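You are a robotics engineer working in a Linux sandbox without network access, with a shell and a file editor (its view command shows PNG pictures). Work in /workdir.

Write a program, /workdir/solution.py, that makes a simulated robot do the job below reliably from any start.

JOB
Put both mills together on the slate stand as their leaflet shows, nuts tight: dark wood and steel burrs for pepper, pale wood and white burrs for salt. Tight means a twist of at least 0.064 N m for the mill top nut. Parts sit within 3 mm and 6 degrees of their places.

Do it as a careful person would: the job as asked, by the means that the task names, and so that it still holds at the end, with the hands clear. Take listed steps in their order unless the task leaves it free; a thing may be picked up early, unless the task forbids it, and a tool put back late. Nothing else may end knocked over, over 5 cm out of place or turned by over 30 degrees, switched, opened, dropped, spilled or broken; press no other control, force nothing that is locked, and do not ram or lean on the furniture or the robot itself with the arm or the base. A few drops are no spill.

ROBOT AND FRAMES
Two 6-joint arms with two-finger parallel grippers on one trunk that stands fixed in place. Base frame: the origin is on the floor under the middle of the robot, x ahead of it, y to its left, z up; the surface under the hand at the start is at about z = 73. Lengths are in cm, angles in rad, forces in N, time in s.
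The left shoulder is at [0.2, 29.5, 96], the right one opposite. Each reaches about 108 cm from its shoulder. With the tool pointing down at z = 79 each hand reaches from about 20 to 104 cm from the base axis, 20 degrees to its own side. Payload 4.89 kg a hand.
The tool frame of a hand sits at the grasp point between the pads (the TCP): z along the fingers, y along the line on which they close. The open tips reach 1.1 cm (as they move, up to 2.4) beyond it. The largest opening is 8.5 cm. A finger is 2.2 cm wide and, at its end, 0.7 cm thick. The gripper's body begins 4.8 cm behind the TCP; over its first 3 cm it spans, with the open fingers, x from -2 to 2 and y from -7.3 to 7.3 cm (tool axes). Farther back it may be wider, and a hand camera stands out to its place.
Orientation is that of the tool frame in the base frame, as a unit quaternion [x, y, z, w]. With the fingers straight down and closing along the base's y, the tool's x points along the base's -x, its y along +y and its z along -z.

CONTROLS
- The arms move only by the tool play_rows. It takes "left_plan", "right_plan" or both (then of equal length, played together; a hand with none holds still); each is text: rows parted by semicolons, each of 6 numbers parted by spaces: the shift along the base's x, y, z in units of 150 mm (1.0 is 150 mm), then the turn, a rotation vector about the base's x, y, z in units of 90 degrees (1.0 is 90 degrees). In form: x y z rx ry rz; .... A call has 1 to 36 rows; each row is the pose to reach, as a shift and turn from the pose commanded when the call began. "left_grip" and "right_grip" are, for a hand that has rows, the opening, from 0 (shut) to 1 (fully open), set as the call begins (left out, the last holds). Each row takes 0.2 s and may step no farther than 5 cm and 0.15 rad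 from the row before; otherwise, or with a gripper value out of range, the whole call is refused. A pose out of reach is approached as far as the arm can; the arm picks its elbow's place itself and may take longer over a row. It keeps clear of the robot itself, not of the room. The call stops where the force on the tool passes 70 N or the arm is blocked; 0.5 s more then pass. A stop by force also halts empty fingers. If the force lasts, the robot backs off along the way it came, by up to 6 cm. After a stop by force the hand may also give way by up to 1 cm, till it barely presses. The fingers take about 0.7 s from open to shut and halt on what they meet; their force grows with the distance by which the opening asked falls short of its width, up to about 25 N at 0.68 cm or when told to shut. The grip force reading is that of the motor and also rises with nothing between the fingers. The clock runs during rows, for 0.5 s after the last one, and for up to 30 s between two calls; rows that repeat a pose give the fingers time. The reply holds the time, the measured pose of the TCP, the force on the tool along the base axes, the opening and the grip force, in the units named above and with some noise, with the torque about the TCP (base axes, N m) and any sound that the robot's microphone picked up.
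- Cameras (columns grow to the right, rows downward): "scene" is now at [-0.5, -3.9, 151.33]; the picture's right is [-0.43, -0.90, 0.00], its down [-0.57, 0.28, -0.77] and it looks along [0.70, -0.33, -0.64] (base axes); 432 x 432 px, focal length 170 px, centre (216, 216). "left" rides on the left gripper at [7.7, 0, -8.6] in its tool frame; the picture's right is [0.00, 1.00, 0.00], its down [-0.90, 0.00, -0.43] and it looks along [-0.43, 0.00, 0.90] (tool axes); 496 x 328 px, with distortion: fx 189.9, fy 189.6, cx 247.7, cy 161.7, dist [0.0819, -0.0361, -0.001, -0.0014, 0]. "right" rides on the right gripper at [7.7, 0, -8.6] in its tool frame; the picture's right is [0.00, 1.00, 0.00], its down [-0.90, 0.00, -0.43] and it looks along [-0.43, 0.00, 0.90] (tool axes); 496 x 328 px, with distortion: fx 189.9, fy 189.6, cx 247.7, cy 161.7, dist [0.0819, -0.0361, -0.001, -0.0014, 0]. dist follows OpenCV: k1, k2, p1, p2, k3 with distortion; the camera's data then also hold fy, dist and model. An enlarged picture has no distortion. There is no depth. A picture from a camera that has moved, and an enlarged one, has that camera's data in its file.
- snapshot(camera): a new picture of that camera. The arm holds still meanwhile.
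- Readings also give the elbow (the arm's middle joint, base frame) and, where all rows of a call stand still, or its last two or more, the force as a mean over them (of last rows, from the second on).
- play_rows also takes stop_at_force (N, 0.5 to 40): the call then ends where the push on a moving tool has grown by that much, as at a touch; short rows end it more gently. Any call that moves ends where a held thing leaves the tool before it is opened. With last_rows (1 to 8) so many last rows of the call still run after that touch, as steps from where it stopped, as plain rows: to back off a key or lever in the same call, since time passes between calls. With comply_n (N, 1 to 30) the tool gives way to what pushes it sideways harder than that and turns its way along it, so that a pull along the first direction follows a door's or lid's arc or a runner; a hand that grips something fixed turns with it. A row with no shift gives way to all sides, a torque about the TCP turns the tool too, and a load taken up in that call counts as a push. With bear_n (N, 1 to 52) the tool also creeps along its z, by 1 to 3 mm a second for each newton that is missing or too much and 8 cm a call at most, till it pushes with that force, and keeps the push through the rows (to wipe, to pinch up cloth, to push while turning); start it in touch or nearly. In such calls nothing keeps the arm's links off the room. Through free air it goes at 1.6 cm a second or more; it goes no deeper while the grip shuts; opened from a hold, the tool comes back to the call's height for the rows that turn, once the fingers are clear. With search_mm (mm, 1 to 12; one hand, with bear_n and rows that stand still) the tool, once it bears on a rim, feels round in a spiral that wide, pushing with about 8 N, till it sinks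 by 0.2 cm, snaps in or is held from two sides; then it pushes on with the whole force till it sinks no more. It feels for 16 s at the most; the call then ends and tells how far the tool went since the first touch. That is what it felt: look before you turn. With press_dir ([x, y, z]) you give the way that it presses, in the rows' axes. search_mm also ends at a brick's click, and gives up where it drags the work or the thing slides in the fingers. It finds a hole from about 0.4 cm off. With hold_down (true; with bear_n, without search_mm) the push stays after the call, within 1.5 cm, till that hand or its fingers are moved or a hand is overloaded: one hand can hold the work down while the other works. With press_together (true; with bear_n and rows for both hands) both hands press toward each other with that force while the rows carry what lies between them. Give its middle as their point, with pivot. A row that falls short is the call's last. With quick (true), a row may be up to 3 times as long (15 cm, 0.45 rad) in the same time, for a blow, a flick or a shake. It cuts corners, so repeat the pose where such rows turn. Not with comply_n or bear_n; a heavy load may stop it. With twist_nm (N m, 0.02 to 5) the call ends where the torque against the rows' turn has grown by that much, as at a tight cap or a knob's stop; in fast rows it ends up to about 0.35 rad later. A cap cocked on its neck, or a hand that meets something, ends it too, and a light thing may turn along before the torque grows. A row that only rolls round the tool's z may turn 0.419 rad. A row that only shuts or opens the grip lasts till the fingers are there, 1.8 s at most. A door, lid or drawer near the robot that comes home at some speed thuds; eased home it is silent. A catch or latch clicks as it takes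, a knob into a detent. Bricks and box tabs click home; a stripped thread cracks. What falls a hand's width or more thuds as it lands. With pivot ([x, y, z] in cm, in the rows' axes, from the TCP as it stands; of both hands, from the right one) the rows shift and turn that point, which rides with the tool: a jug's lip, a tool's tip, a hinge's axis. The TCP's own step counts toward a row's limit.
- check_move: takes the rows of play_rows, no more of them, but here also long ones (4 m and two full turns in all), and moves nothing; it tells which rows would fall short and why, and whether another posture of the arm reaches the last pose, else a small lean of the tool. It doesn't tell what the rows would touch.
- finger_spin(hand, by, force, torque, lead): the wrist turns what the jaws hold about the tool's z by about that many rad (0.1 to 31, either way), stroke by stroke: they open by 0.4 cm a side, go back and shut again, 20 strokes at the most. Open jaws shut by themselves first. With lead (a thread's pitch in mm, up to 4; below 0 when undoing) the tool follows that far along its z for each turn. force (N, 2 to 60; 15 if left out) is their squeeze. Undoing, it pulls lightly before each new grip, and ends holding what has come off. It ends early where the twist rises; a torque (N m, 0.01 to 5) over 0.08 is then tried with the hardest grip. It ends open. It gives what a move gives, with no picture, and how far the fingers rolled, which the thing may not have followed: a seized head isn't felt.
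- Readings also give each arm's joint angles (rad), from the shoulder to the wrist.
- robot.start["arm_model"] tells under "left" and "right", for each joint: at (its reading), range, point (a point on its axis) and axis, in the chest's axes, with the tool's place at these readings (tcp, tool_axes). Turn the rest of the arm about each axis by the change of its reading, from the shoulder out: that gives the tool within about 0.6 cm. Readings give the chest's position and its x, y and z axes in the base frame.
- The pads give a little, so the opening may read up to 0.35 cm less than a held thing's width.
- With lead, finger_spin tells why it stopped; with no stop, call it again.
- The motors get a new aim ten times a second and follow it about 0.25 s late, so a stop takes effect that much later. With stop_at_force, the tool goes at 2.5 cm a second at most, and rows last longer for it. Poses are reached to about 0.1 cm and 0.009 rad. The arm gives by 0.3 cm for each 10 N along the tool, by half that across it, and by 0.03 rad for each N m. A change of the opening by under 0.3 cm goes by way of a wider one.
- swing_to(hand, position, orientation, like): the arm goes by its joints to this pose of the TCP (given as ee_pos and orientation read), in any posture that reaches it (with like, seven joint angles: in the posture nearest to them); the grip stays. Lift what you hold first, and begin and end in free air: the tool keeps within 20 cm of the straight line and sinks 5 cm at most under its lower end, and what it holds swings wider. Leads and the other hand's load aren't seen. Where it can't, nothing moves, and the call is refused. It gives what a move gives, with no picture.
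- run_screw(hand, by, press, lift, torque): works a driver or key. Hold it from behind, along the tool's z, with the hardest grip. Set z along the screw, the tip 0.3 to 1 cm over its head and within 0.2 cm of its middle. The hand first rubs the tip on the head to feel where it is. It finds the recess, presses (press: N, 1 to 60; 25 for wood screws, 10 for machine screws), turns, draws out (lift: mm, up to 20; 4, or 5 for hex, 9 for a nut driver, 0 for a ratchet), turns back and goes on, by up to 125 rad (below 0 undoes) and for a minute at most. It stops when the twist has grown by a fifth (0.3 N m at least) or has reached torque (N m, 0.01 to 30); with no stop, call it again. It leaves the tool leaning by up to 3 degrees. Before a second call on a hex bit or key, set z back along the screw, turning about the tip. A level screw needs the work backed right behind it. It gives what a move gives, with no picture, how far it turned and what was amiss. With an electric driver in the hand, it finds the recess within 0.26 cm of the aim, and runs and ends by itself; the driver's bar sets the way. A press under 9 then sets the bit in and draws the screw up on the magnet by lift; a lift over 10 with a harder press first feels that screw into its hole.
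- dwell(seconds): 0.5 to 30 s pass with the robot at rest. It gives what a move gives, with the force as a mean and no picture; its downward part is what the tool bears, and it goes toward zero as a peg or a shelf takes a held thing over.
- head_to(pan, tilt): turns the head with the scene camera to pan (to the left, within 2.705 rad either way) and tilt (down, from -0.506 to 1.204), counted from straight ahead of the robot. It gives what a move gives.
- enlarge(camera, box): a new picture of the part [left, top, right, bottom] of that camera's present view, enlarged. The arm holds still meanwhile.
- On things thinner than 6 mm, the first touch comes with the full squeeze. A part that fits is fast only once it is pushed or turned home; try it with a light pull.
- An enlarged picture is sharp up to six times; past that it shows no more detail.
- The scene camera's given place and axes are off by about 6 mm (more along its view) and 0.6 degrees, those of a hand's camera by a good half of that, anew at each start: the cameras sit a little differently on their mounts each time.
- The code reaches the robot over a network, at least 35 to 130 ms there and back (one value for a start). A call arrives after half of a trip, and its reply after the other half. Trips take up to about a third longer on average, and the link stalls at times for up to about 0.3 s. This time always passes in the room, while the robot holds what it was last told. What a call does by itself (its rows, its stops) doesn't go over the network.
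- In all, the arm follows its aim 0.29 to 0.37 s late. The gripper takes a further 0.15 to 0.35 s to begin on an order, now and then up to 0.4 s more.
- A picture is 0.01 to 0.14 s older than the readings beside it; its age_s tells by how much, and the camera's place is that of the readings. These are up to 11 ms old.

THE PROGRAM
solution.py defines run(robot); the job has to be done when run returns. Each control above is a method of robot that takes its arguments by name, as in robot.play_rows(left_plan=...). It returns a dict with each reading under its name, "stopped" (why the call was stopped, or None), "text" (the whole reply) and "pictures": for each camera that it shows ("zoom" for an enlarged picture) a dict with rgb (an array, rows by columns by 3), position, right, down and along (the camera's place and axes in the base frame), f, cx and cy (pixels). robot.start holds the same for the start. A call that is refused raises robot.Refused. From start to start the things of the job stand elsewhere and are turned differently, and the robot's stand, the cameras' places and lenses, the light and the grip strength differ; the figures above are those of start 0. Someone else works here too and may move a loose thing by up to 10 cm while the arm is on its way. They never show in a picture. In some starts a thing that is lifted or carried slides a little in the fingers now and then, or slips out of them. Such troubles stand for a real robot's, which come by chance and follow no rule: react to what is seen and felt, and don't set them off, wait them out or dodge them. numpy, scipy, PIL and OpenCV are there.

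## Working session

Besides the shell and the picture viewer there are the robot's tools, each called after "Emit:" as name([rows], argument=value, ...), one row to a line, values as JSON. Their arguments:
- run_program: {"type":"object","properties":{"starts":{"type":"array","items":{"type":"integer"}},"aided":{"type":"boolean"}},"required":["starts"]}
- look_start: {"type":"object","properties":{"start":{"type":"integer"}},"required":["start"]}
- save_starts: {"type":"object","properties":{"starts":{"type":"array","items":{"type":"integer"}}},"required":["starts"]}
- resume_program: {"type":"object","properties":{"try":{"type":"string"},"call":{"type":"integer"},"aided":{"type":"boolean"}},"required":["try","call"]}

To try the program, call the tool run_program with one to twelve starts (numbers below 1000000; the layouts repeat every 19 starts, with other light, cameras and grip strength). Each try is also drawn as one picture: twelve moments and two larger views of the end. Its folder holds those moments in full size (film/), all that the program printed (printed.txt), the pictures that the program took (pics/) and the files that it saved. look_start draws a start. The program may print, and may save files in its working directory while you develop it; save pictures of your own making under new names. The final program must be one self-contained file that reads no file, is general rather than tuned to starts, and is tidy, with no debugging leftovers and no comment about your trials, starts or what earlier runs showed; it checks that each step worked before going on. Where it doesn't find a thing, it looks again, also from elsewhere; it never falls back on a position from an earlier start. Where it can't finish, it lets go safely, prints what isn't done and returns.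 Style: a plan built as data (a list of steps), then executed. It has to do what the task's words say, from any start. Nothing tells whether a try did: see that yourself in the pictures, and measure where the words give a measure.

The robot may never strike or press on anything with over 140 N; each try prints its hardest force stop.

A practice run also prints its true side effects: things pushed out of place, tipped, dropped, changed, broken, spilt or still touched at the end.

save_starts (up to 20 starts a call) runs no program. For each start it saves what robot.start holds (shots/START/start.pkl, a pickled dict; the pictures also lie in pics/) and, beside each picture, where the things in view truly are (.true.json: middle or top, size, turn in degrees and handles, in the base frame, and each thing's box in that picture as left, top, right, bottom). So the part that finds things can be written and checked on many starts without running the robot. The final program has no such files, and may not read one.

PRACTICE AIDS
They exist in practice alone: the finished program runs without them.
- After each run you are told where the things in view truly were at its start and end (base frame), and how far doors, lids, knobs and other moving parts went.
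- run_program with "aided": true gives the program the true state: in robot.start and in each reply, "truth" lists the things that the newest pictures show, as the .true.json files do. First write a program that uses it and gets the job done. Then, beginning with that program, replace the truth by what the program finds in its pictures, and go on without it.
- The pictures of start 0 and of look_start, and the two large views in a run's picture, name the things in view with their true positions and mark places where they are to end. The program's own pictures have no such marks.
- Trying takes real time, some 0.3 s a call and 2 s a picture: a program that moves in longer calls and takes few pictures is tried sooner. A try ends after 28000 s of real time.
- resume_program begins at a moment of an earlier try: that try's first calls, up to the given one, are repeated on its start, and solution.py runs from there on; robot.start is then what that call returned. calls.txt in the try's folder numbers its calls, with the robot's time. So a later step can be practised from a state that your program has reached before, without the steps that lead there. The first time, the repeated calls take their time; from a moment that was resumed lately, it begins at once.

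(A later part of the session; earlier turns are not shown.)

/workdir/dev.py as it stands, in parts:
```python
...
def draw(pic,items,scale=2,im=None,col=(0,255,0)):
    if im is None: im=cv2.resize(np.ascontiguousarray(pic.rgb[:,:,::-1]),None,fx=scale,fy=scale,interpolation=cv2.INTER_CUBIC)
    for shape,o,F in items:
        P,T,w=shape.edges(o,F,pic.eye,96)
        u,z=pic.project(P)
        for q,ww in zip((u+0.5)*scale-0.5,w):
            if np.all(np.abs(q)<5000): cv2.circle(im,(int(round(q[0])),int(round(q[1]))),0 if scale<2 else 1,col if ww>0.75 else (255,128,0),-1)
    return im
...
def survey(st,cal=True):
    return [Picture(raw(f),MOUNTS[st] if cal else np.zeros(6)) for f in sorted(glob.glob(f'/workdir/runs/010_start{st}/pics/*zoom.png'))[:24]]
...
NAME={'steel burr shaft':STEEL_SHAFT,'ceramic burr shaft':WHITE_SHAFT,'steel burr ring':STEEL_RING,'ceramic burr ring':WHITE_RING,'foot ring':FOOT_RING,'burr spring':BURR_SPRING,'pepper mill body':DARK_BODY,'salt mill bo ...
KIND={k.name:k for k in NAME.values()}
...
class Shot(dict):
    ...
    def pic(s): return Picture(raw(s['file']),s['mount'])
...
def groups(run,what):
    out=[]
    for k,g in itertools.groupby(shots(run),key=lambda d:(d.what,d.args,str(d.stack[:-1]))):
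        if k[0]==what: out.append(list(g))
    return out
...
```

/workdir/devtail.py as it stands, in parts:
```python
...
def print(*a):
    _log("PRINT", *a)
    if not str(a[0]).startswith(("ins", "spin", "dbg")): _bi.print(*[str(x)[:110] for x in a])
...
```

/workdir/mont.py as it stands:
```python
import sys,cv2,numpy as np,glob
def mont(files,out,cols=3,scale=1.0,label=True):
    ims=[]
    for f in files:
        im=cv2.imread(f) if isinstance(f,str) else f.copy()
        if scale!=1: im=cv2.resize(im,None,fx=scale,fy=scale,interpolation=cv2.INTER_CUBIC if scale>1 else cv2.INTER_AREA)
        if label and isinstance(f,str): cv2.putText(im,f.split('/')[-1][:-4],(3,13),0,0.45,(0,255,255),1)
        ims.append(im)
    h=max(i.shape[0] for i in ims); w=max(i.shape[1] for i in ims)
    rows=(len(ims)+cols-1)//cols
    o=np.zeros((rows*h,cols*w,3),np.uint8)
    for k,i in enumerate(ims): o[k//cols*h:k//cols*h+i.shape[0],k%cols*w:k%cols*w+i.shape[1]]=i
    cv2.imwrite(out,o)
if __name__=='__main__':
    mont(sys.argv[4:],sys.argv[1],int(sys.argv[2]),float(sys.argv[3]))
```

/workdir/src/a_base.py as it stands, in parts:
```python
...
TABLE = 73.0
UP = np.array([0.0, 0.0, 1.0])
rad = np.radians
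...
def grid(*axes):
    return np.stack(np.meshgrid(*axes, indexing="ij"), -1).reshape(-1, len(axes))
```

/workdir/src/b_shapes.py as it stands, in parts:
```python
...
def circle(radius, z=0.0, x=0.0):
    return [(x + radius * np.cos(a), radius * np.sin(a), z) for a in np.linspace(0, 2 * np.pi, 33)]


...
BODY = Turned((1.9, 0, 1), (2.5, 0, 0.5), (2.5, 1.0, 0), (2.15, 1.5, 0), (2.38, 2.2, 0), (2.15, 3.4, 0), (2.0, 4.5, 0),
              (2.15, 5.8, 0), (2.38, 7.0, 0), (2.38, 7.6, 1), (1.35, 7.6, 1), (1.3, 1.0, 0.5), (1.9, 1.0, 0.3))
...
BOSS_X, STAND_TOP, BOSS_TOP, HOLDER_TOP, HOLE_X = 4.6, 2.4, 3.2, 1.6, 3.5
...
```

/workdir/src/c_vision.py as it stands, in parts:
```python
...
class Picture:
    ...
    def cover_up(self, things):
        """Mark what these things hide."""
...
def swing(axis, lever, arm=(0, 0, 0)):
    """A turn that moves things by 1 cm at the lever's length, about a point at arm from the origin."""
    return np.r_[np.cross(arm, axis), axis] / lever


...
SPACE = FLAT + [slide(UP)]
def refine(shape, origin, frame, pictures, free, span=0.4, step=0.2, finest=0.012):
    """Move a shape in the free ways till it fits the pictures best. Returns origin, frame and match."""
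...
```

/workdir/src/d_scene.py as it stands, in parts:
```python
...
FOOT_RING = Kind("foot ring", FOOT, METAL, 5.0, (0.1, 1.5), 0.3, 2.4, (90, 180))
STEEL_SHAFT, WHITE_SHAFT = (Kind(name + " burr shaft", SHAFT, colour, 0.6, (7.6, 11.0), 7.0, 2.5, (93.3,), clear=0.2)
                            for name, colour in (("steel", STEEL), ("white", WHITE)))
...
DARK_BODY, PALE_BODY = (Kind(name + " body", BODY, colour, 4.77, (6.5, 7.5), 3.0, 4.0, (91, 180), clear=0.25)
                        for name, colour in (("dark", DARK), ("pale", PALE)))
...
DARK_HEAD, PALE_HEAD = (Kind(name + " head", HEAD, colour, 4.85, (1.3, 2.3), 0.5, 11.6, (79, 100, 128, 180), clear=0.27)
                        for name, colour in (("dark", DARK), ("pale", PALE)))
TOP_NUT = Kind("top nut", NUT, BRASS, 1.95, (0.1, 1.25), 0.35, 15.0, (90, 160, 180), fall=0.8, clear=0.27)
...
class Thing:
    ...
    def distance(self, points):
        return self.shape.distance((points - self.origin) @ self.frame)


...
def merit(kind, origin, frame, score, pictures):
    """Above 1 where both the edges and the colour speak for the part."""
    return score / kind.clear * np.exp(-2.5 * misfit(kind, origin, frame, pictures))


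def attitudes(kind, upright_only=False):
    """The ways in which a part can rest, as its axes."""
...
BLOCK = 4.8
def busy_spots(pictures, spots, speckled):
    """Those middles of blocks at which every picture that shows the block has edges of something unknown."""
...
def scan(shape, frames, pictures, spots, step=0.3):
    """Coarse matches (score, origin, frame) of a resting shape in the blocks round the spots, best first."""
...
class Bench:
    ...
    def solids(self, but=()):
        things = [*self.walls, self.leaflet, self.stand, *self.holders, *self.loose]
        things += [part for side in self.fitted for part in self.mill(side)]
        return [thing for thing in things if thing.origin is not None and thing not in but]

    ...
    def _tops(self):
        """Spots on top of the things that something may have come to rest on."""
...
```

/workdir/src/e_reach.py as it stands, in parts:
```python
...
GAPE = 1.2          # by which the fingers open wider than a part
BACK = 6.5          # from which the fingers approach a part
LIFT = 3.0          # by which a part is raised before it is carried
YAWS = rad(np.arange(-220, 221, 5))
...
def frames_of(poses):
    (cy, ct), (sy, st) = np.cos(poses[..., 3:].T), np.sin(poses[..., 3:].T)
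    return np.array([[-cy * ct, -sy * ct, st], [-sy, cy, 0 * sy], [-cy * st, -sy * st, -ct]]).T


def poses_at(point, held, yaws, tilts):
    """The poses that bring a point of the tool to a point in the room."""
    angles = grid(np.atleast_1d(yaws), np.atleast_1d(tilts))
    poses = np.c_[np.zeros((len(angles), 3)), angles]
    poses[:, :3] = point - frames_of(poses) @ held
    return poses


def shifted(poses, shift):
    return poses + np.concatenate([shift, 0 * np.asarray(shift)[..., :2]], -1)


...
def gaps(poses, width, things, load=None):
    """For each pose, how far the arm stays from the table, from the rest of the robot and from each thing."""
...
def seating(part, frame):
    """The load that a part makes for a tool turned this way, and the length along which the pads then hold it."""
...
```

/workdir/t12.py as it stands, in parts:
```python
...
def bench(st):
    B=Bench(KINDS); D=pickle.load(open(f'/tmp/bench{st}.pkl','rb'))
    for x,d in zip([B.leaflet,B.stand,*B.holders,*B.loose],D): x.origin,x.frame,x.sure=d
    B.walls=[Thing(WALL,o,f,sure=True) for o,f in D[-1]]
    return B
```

View /workdir/pics/b.png

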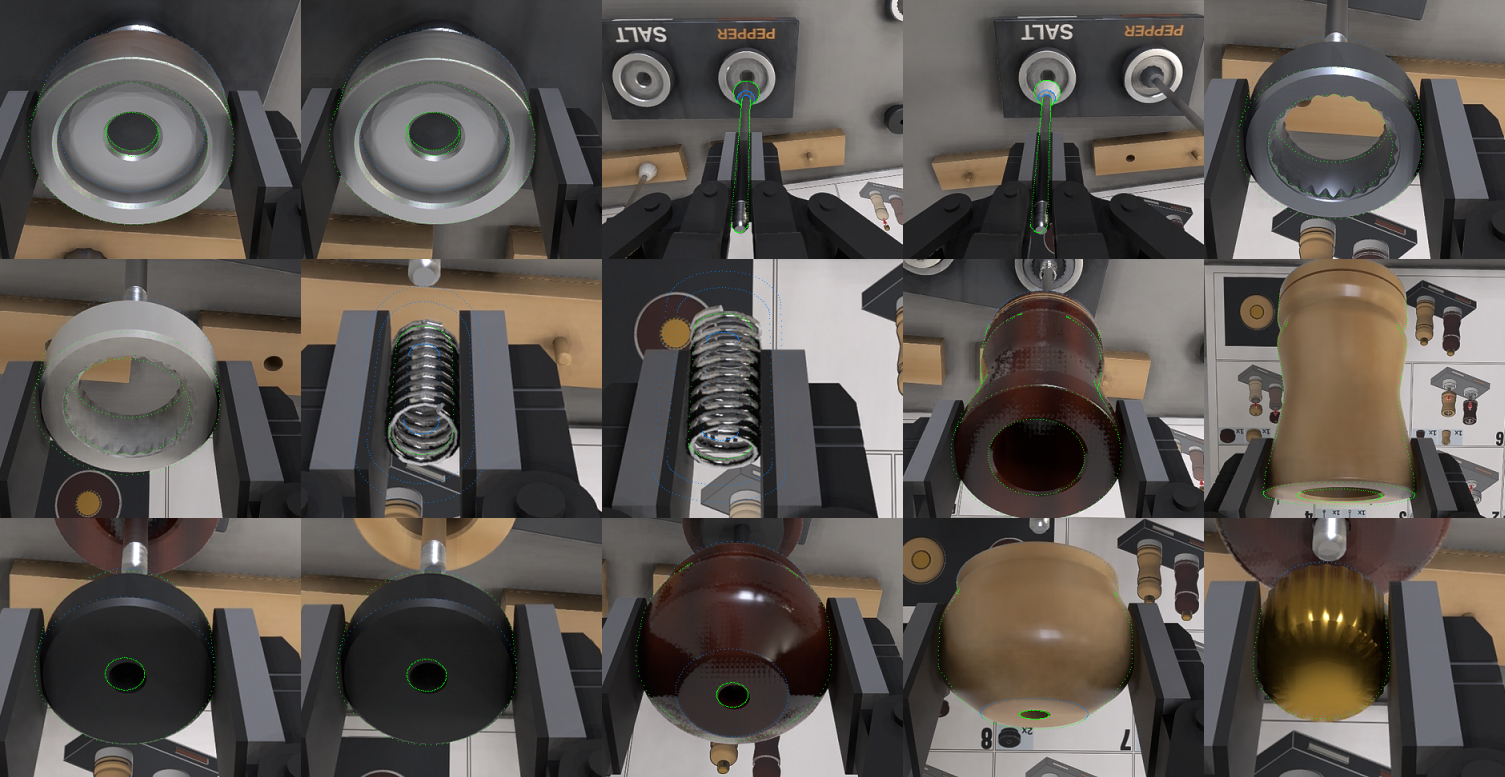

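View /workdir/pics/a.png

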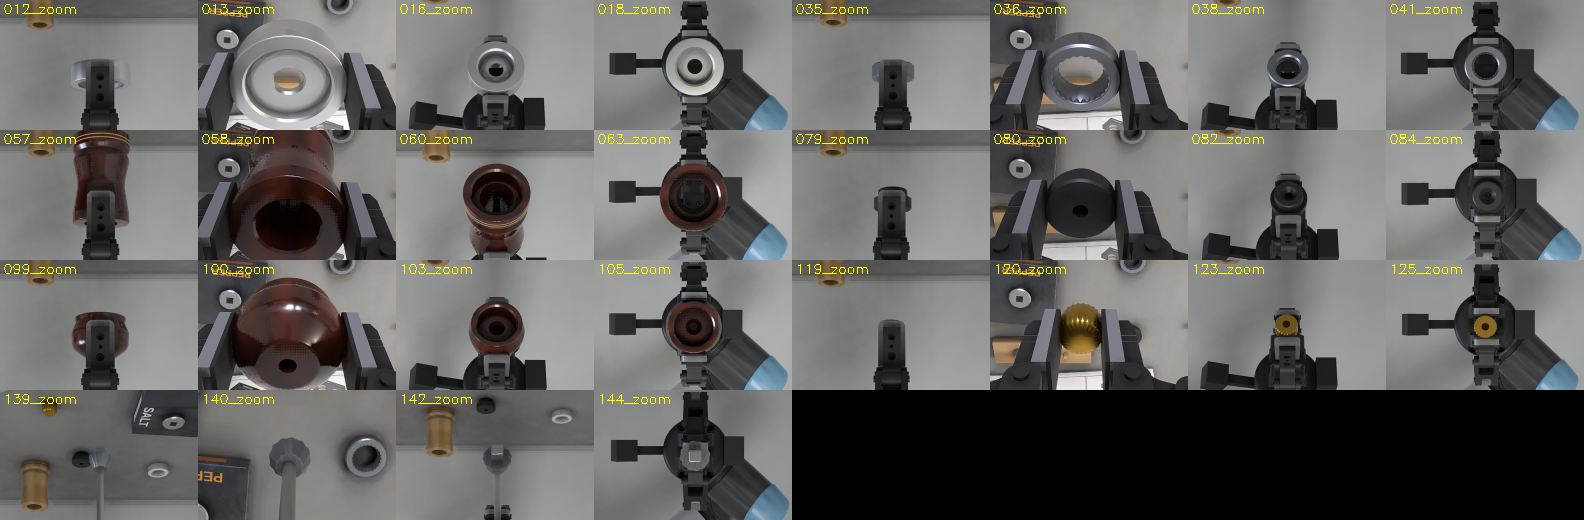

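```bash
cd /workdir && export OMP_NUM_THREADS=1; cat > t18.py <<'E'
from dev import *
ims=[]
for run in sys.argv[1:]:
    for g in groups(run,'seated'):
        *name,side=g[0].args.split(); kind=KIND[' '.join(name)]; side=int(side); sh=kind.shape
        so,sf=g[0].stand; o=so+sf@(side*BOSS_X,0,kind.seat); ps=[d.pic() for d in g[:2]]; mid=o+UP*sh.height/2
        T=sorted([t for d in g for t in d.truth or [] if NAME.get(t['name']) is kind],key=lambda t:np.linalg.norm(t['centre']-mid))
        lever=max(sh.radius,sh.height/2); arm=UP*sh.height/2
        o2,F2,s=refine(sh,o,sf,ps,SPACE,0.45,0.15,0.03)
        o3,F3,s3=refine(sh,o2,F2,ps,SPACE+[swing((1,0,0),lever,arm),swing((0,1,0),lever,arm)],0.08,0.08,0.015)
        print(run[-3:],g[0].call,f'{kind.name:16s}','true',(T[0]['centre']-mid).round(2) if T else None,T and T[0]['tilt'],'fit',(o2-o).round(2),f's{s:.2f} m{merit(kind,o2,F2,s,ps):.2f} s3 {s3:.2f} tilt{np.degrees(np.arccos(F3[2,2])):.1f}')
        if run==sys.argv[1]: ims.append(draw(ps[0],[(sh,o,sf)],1)[:,60:436])
mont(ims,'pics/b.png',5,0.8)
E
python t18.py 012_start2 012_start5
```

```text
rt2 365 foot ring        true [0.01 0.06 0.02] 0 fit [-0.04  0.07  0.  ] s0.60 m1.99 s3 0.60 tilt0.5
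rt2 392 foot ring        true [0.04 0.   0.02] 0 fit [0.08 0.   0.  ] s0.60 m1.99 s3 0.60 tilt0.0
rt2 419 steel burr shaft true [ 0.01 -0.04  0.05] 0 fit [0.04 0.   0.08] s0.50 m2.09 s3 0.51 tilt0.0
rt2 447 white burr shaft true [0.04 0.   0.05] 0 fit [0.   0.   0.11] s0.41 m2.05 s3 0.41 tilt0.2
rt2 653 steel burr ring  true [-0.09  0.06  0.  ] 0 fit [-0.11  0.07 -0.08] s0.34 m1.12 s3 0.35 tilt0.9
rt2 683 white burr ring  true [0.04 0.   0.  ] 0 fit [ 0.08  0.   -0.08] s0.36 m1.19 s3 0.37 tilt0.9
rt2 722 spring           true [ 0.01 -0.04  0.  ] 0 fit [ 0.    0.   -0.08] s0.27 m0.65 s3 0.27 tilt1.0
rt2 755 spring           true [-0.06  0.1   0.  ] 0 fit [-0.49 -0.04 -0.41] s0.35 m0.84 s3 0.37 tilt9.0
rt2 779 dark body        true [ 0.11 -0.04  0.  ] 0 fit [ 0.04  0.04 -0.04] s0.50 m1.71 s3 0.51 tilt0.3
rt2 878 pale body        true [0.04 0.   0.  ] 0 fit [-0.04  0.   -0.04] s0.45 m1.80 s3 0.46 tilt0.3
rt2 903 top bearing      true [ 0.01 -0.04 -0.05] 0 fit [ 0.    0.   -0.11] s0.42 m0.18 s3 0.42 tilt0.0
rt2 925 top bearing      true [ 0.04  0.   -0.05] 0 fit [-0.04  0.04 -0.04] s0.44 m0.33 s3 0.45 tilt2.0
rt2 953 dark head        true [-0.09  0.06  0.  ] 0 fit [-0.11  0.07  0.  ] s0.42 m0.29 s3 0.43 tilt1.7
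rt2 982 pale head        true [0.04 0.   0.  ] 0 fit [-0.04  0.11  0.  ] s0.35 m0.33 s3 0.35 tilt1.1
rt2 1012 top nut          true [-22.39   5.06 -15.  ] 0 fit [0.   0.04 0.04] s0.45 m1.66 s3 0.46 tilt3.7
rt5 235 foot ring        true [0.03 0.05 0.02] 0 fit [0.   0.   0.04] s0.58 m1.95 s3 0.59 tilt0.5
rt5 257 foot ring        true [0.02 0.05 0.02] 0 fit [0.   0.04 0.04] s0.58 m1.93 s3 0.58 tilt0.0
rt5 284 steel burr shaft true [ 0.03 -0.05  0.05] 0 fit [-0.04 -0.04  0.11] s0.52 m2.58 s3 0.53 tilt0.2
rt5 309 white burr shaft true [ 0.02 -0.05  0.05] 0 fit [ 0.04 -0.04  0.08] s0.46 m2.32 s3 0.47 tilt0.2
rt5 335 steel burr ring  true [0.03 0.05 0.  ] 0 fit [ 0.04  0.04 -0.04] s0.34 m0.94 s3 0.36 tilt0.0
rt5 369 white burr ring  true [ 0.02 -0.05  0.  ] 0 fit [0. 0. 0.] s0.41 m1.36 s3 0.41 tilt0.0
rt5 398 spring           true [-0.07  0.05  0.  ] 0 fit [-0.07  0.   -0.23] s0.34 m0.81 s3 0.34 tilt1.0
rt5 430 spring           true [0.02 0.05 0.  ] 0 fit [-0.04 -0.04 -0.19] s0.39 m0.94 s3 0.39 tilt7.4
rt5 458 dark body        true [ 0.13 -0.05  0.  ] 0 fit [ 0.07 -0.04  0.  ] s0.52 m2.09 s3 0.53 tilt0.3
rt5 551 pale body        true [0.02 0.05 0.  ] 0 fit [-0.07  0.04  0.  ] s0.47 m1.89 s3 0.47 tilt0.3
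rt5 576 top bearing      true [ 0.03 -0.05 -0.05] 0 fit [ 0.04 -0.04 -0.08] s0.44 m1.46 s3 0.45 tilt3.6
rt5 602 top bearing      true [ 0.12 -0.05 -0.05] 0 fit [ 0.07  0.   -0.08] s0.47 m1.56 s3 0.48 tilt3.9
rt5 624 dark head        true [ 0.03 -0.05  0.  ] 0 fit [ 0.04 -0.11  0.04] s0.46 m0.26 s3 0.47 tilt0.9
rt5 649 pale head        true [ 0.12 -0.05  0.  ] 0 fit [ 0.11 -0.07  0.04] s0.41 m0.28 s3 0.42 tilt0.7
rt5 676 top nut          true [ 0.23 -0.15  0.  ] 1 fit [ 0.19 -0.11  0.08] s0.48 m1.77 s3 0.48 tilt2.6
rt5 709 top nut          true [0.02 0.05 0.  ] 0 fit [ 0.04 -0.04  0.08] s0.56 m2.07 s3 0.56 tilt3.7
```

View /workdir/pics/b.png

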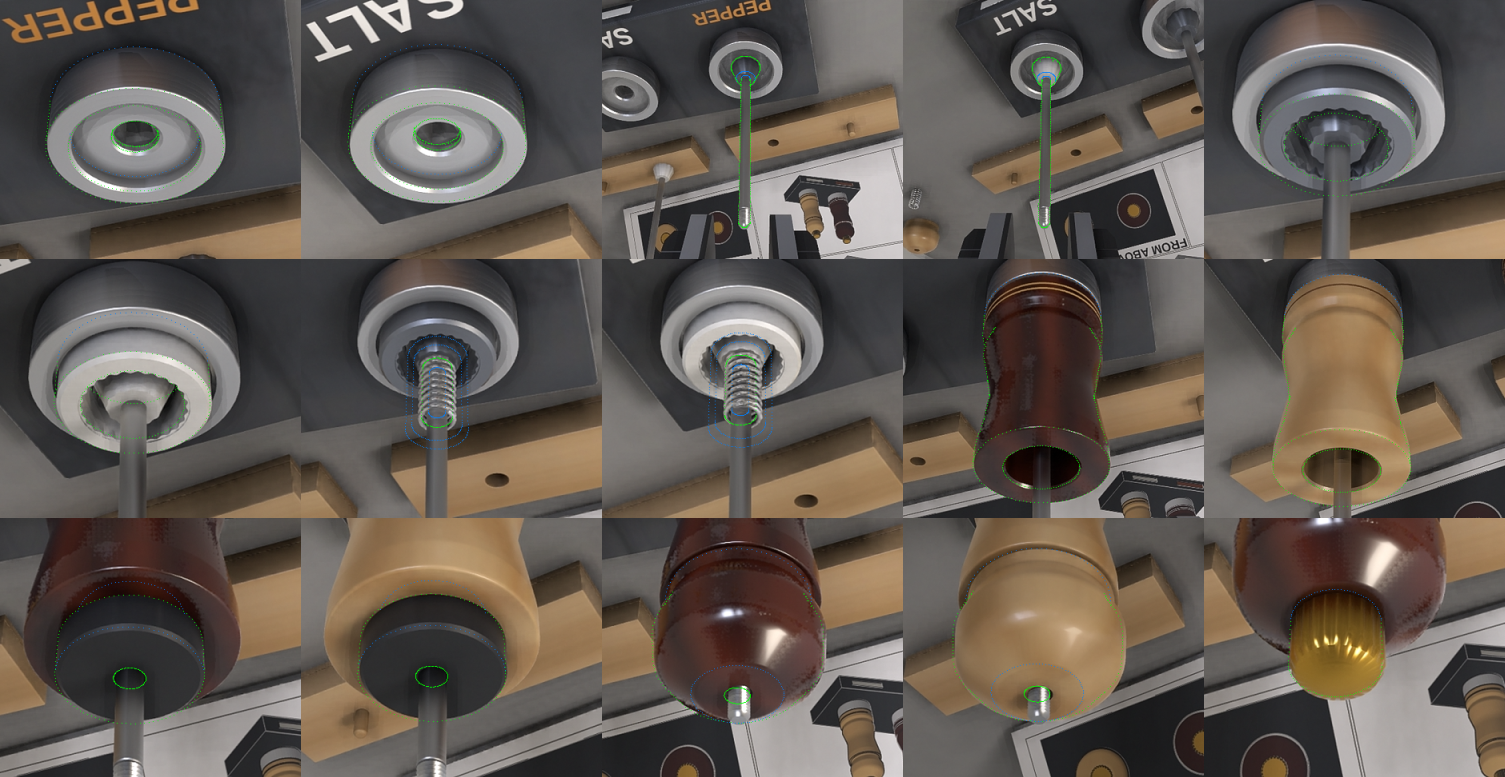

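```bash
cd /workdir && export OMP_NUM_THREADS=1; python - <<'E'
from t12 import *
B=bench(4); print(B.walls[0].origin,B.leaflet.origin,np.degrees(B.leaflet.yaw))
kind=PALE_HEAD
B.fitted={-1:[FOOT_RING,STEEL_SHAFT,DARK_BODY,DARK_HEAD],1:[FOOT_RING,STEEL_SHAFT,DARK_BODY]}
part=[p for p in B.loose if p.kind is kind][0]
things=[t for t in B.solids() if t not in B.loose or t.kind in (TOP_NUT,)]
res=[]
for tilt in rad(np.arange(-60,76,5)):
    load,held=seating(part,frames_of(np.r_[0,0,0,0,tilt]))
    poses=poses_at(part.origin,load.origin,YAWS,tilt)
    ap=shifted(poses[:, None], -frames_of(poses)[:, None, :, 2] * np.linspace(0, BACK, 6)[:, None])
    lift = shifted(poses[:, None], np.linspace(0, LIFT, 3)[:, None] * UP)
    g=gaps(ap,kind.width+GAPE,things).min(1); h=gaps(lift,kind.width,things).min(1)
    for k in np.argsort(-g.min(1))[:2]: res.append((float(g[k].min().round(2)),round(np.degrees(poses[k,3])),round(np.degrees(tilt)),g[k,:4].round(2),h[k,:4].round(2)))
for r in sorted(res,key=lambda r:-r[0])[:6]: print(r)
ps=survey(2); B=bench(2); body=[p for p in B.loose if p.kind is PALE_BODY][0]
table = grid(np.arange(20, 112, BLOCK), np.arange(-82, 36, BLOCK), [TABLE])
for thing in B.walls + [B.leaflet]: table = table[thing.distance(table + 3 * UP) > -1]
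for p in ps: p.cover_up([t for t in B.solids(B.walls+B.holders) if t.sure])
sp=busy_spots(ps,table,False); print(len(table),len(sp),len(B._tops()))
im=np.zeros((400,480,3),np.uint8)
for x,y,_ in table: cv2.circle(im,(int((36-y)*4),int((116-x)*4)),2,(90,90,90),-1)
for x,y,_ in sp: cv2.circle(im,(int((36-y)*4),int((116-x)*4)),6,(0,0,255),-1)
for t in B.solids():
    cv2.circle(im,(int((36-t.origin[1])*4),int((116-t.origin[0])*4)),4,(0,255,0),-1)
cv2.imwrite('pics/a.png',im)
import cProfile,pstats
pr=cProfile.Profile(); pr.enable(); scan(BODY,attitudes(PALE_BODY),ps,sp[:10]); pr.disable(); pstats.Stats(pr).sort_stats('tottime').print_stats(6)
E
```

```text
[ 59.7 -60.9  73. ] [ 91.65 -18.45  73.  ] -1.7851408268259414
(0.05, -55, -15, array([ 0.79, 72.31,  0.34,  0.05]), array([ 0.55, 73.27,  0.34,  0.62]))
(0.05, 125, 15, array([ 0.79, 72.59,  0.34,  0.05]), array([ 0.55, 73.55,  0.34,  0.06]))
(0.04, -60, -15, array([ 0.79, 73.22,  0.6 ,  0.04]), array([ 0.55, 74.06,  0.6 ,  0.04]))
(-0.08, 130, 15, array([ 0.79, 71.98,  0.05, -0.08]), array([ 0.55, 73.06,  0.05,  0.45]))
(-0.29, -15, -50, array([-0.04, 52.49, -0.19, -0.29]), array([-0.04, 57.3 , -0.19, -0.29]))
(-0.35, -25, -25, array([ 0.74, 64.61, -0.35, -0.35]), array([ 0.52, 67.1 , -0.35,  0.08]))
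380 93 24
         386896 function calls in 7.728 seconds

   Ordered by: internal time
   List reduced from 132 to 6 due to restriction <6>

   ncalls  tottime  percall  cumtime  percall filename:lineno(function)
      440    2.829    0.006    7.579    0.017 /workdir/src/c_vision.py:89(match)
     1672    2.015    0.001    2.015    0.001 {remap}
     1912    0.592    0.000    0.618    0.000 /workdir/src/c_vision.py:32(holds)
     8978    0.227    0.000    0.227    0.000 {method 'reduce' of 'numpy.ufunc' objects}
      228    0.212    0.001    0.737    0.003 /workdir/src/b_shapes.py:54(_edges)
```

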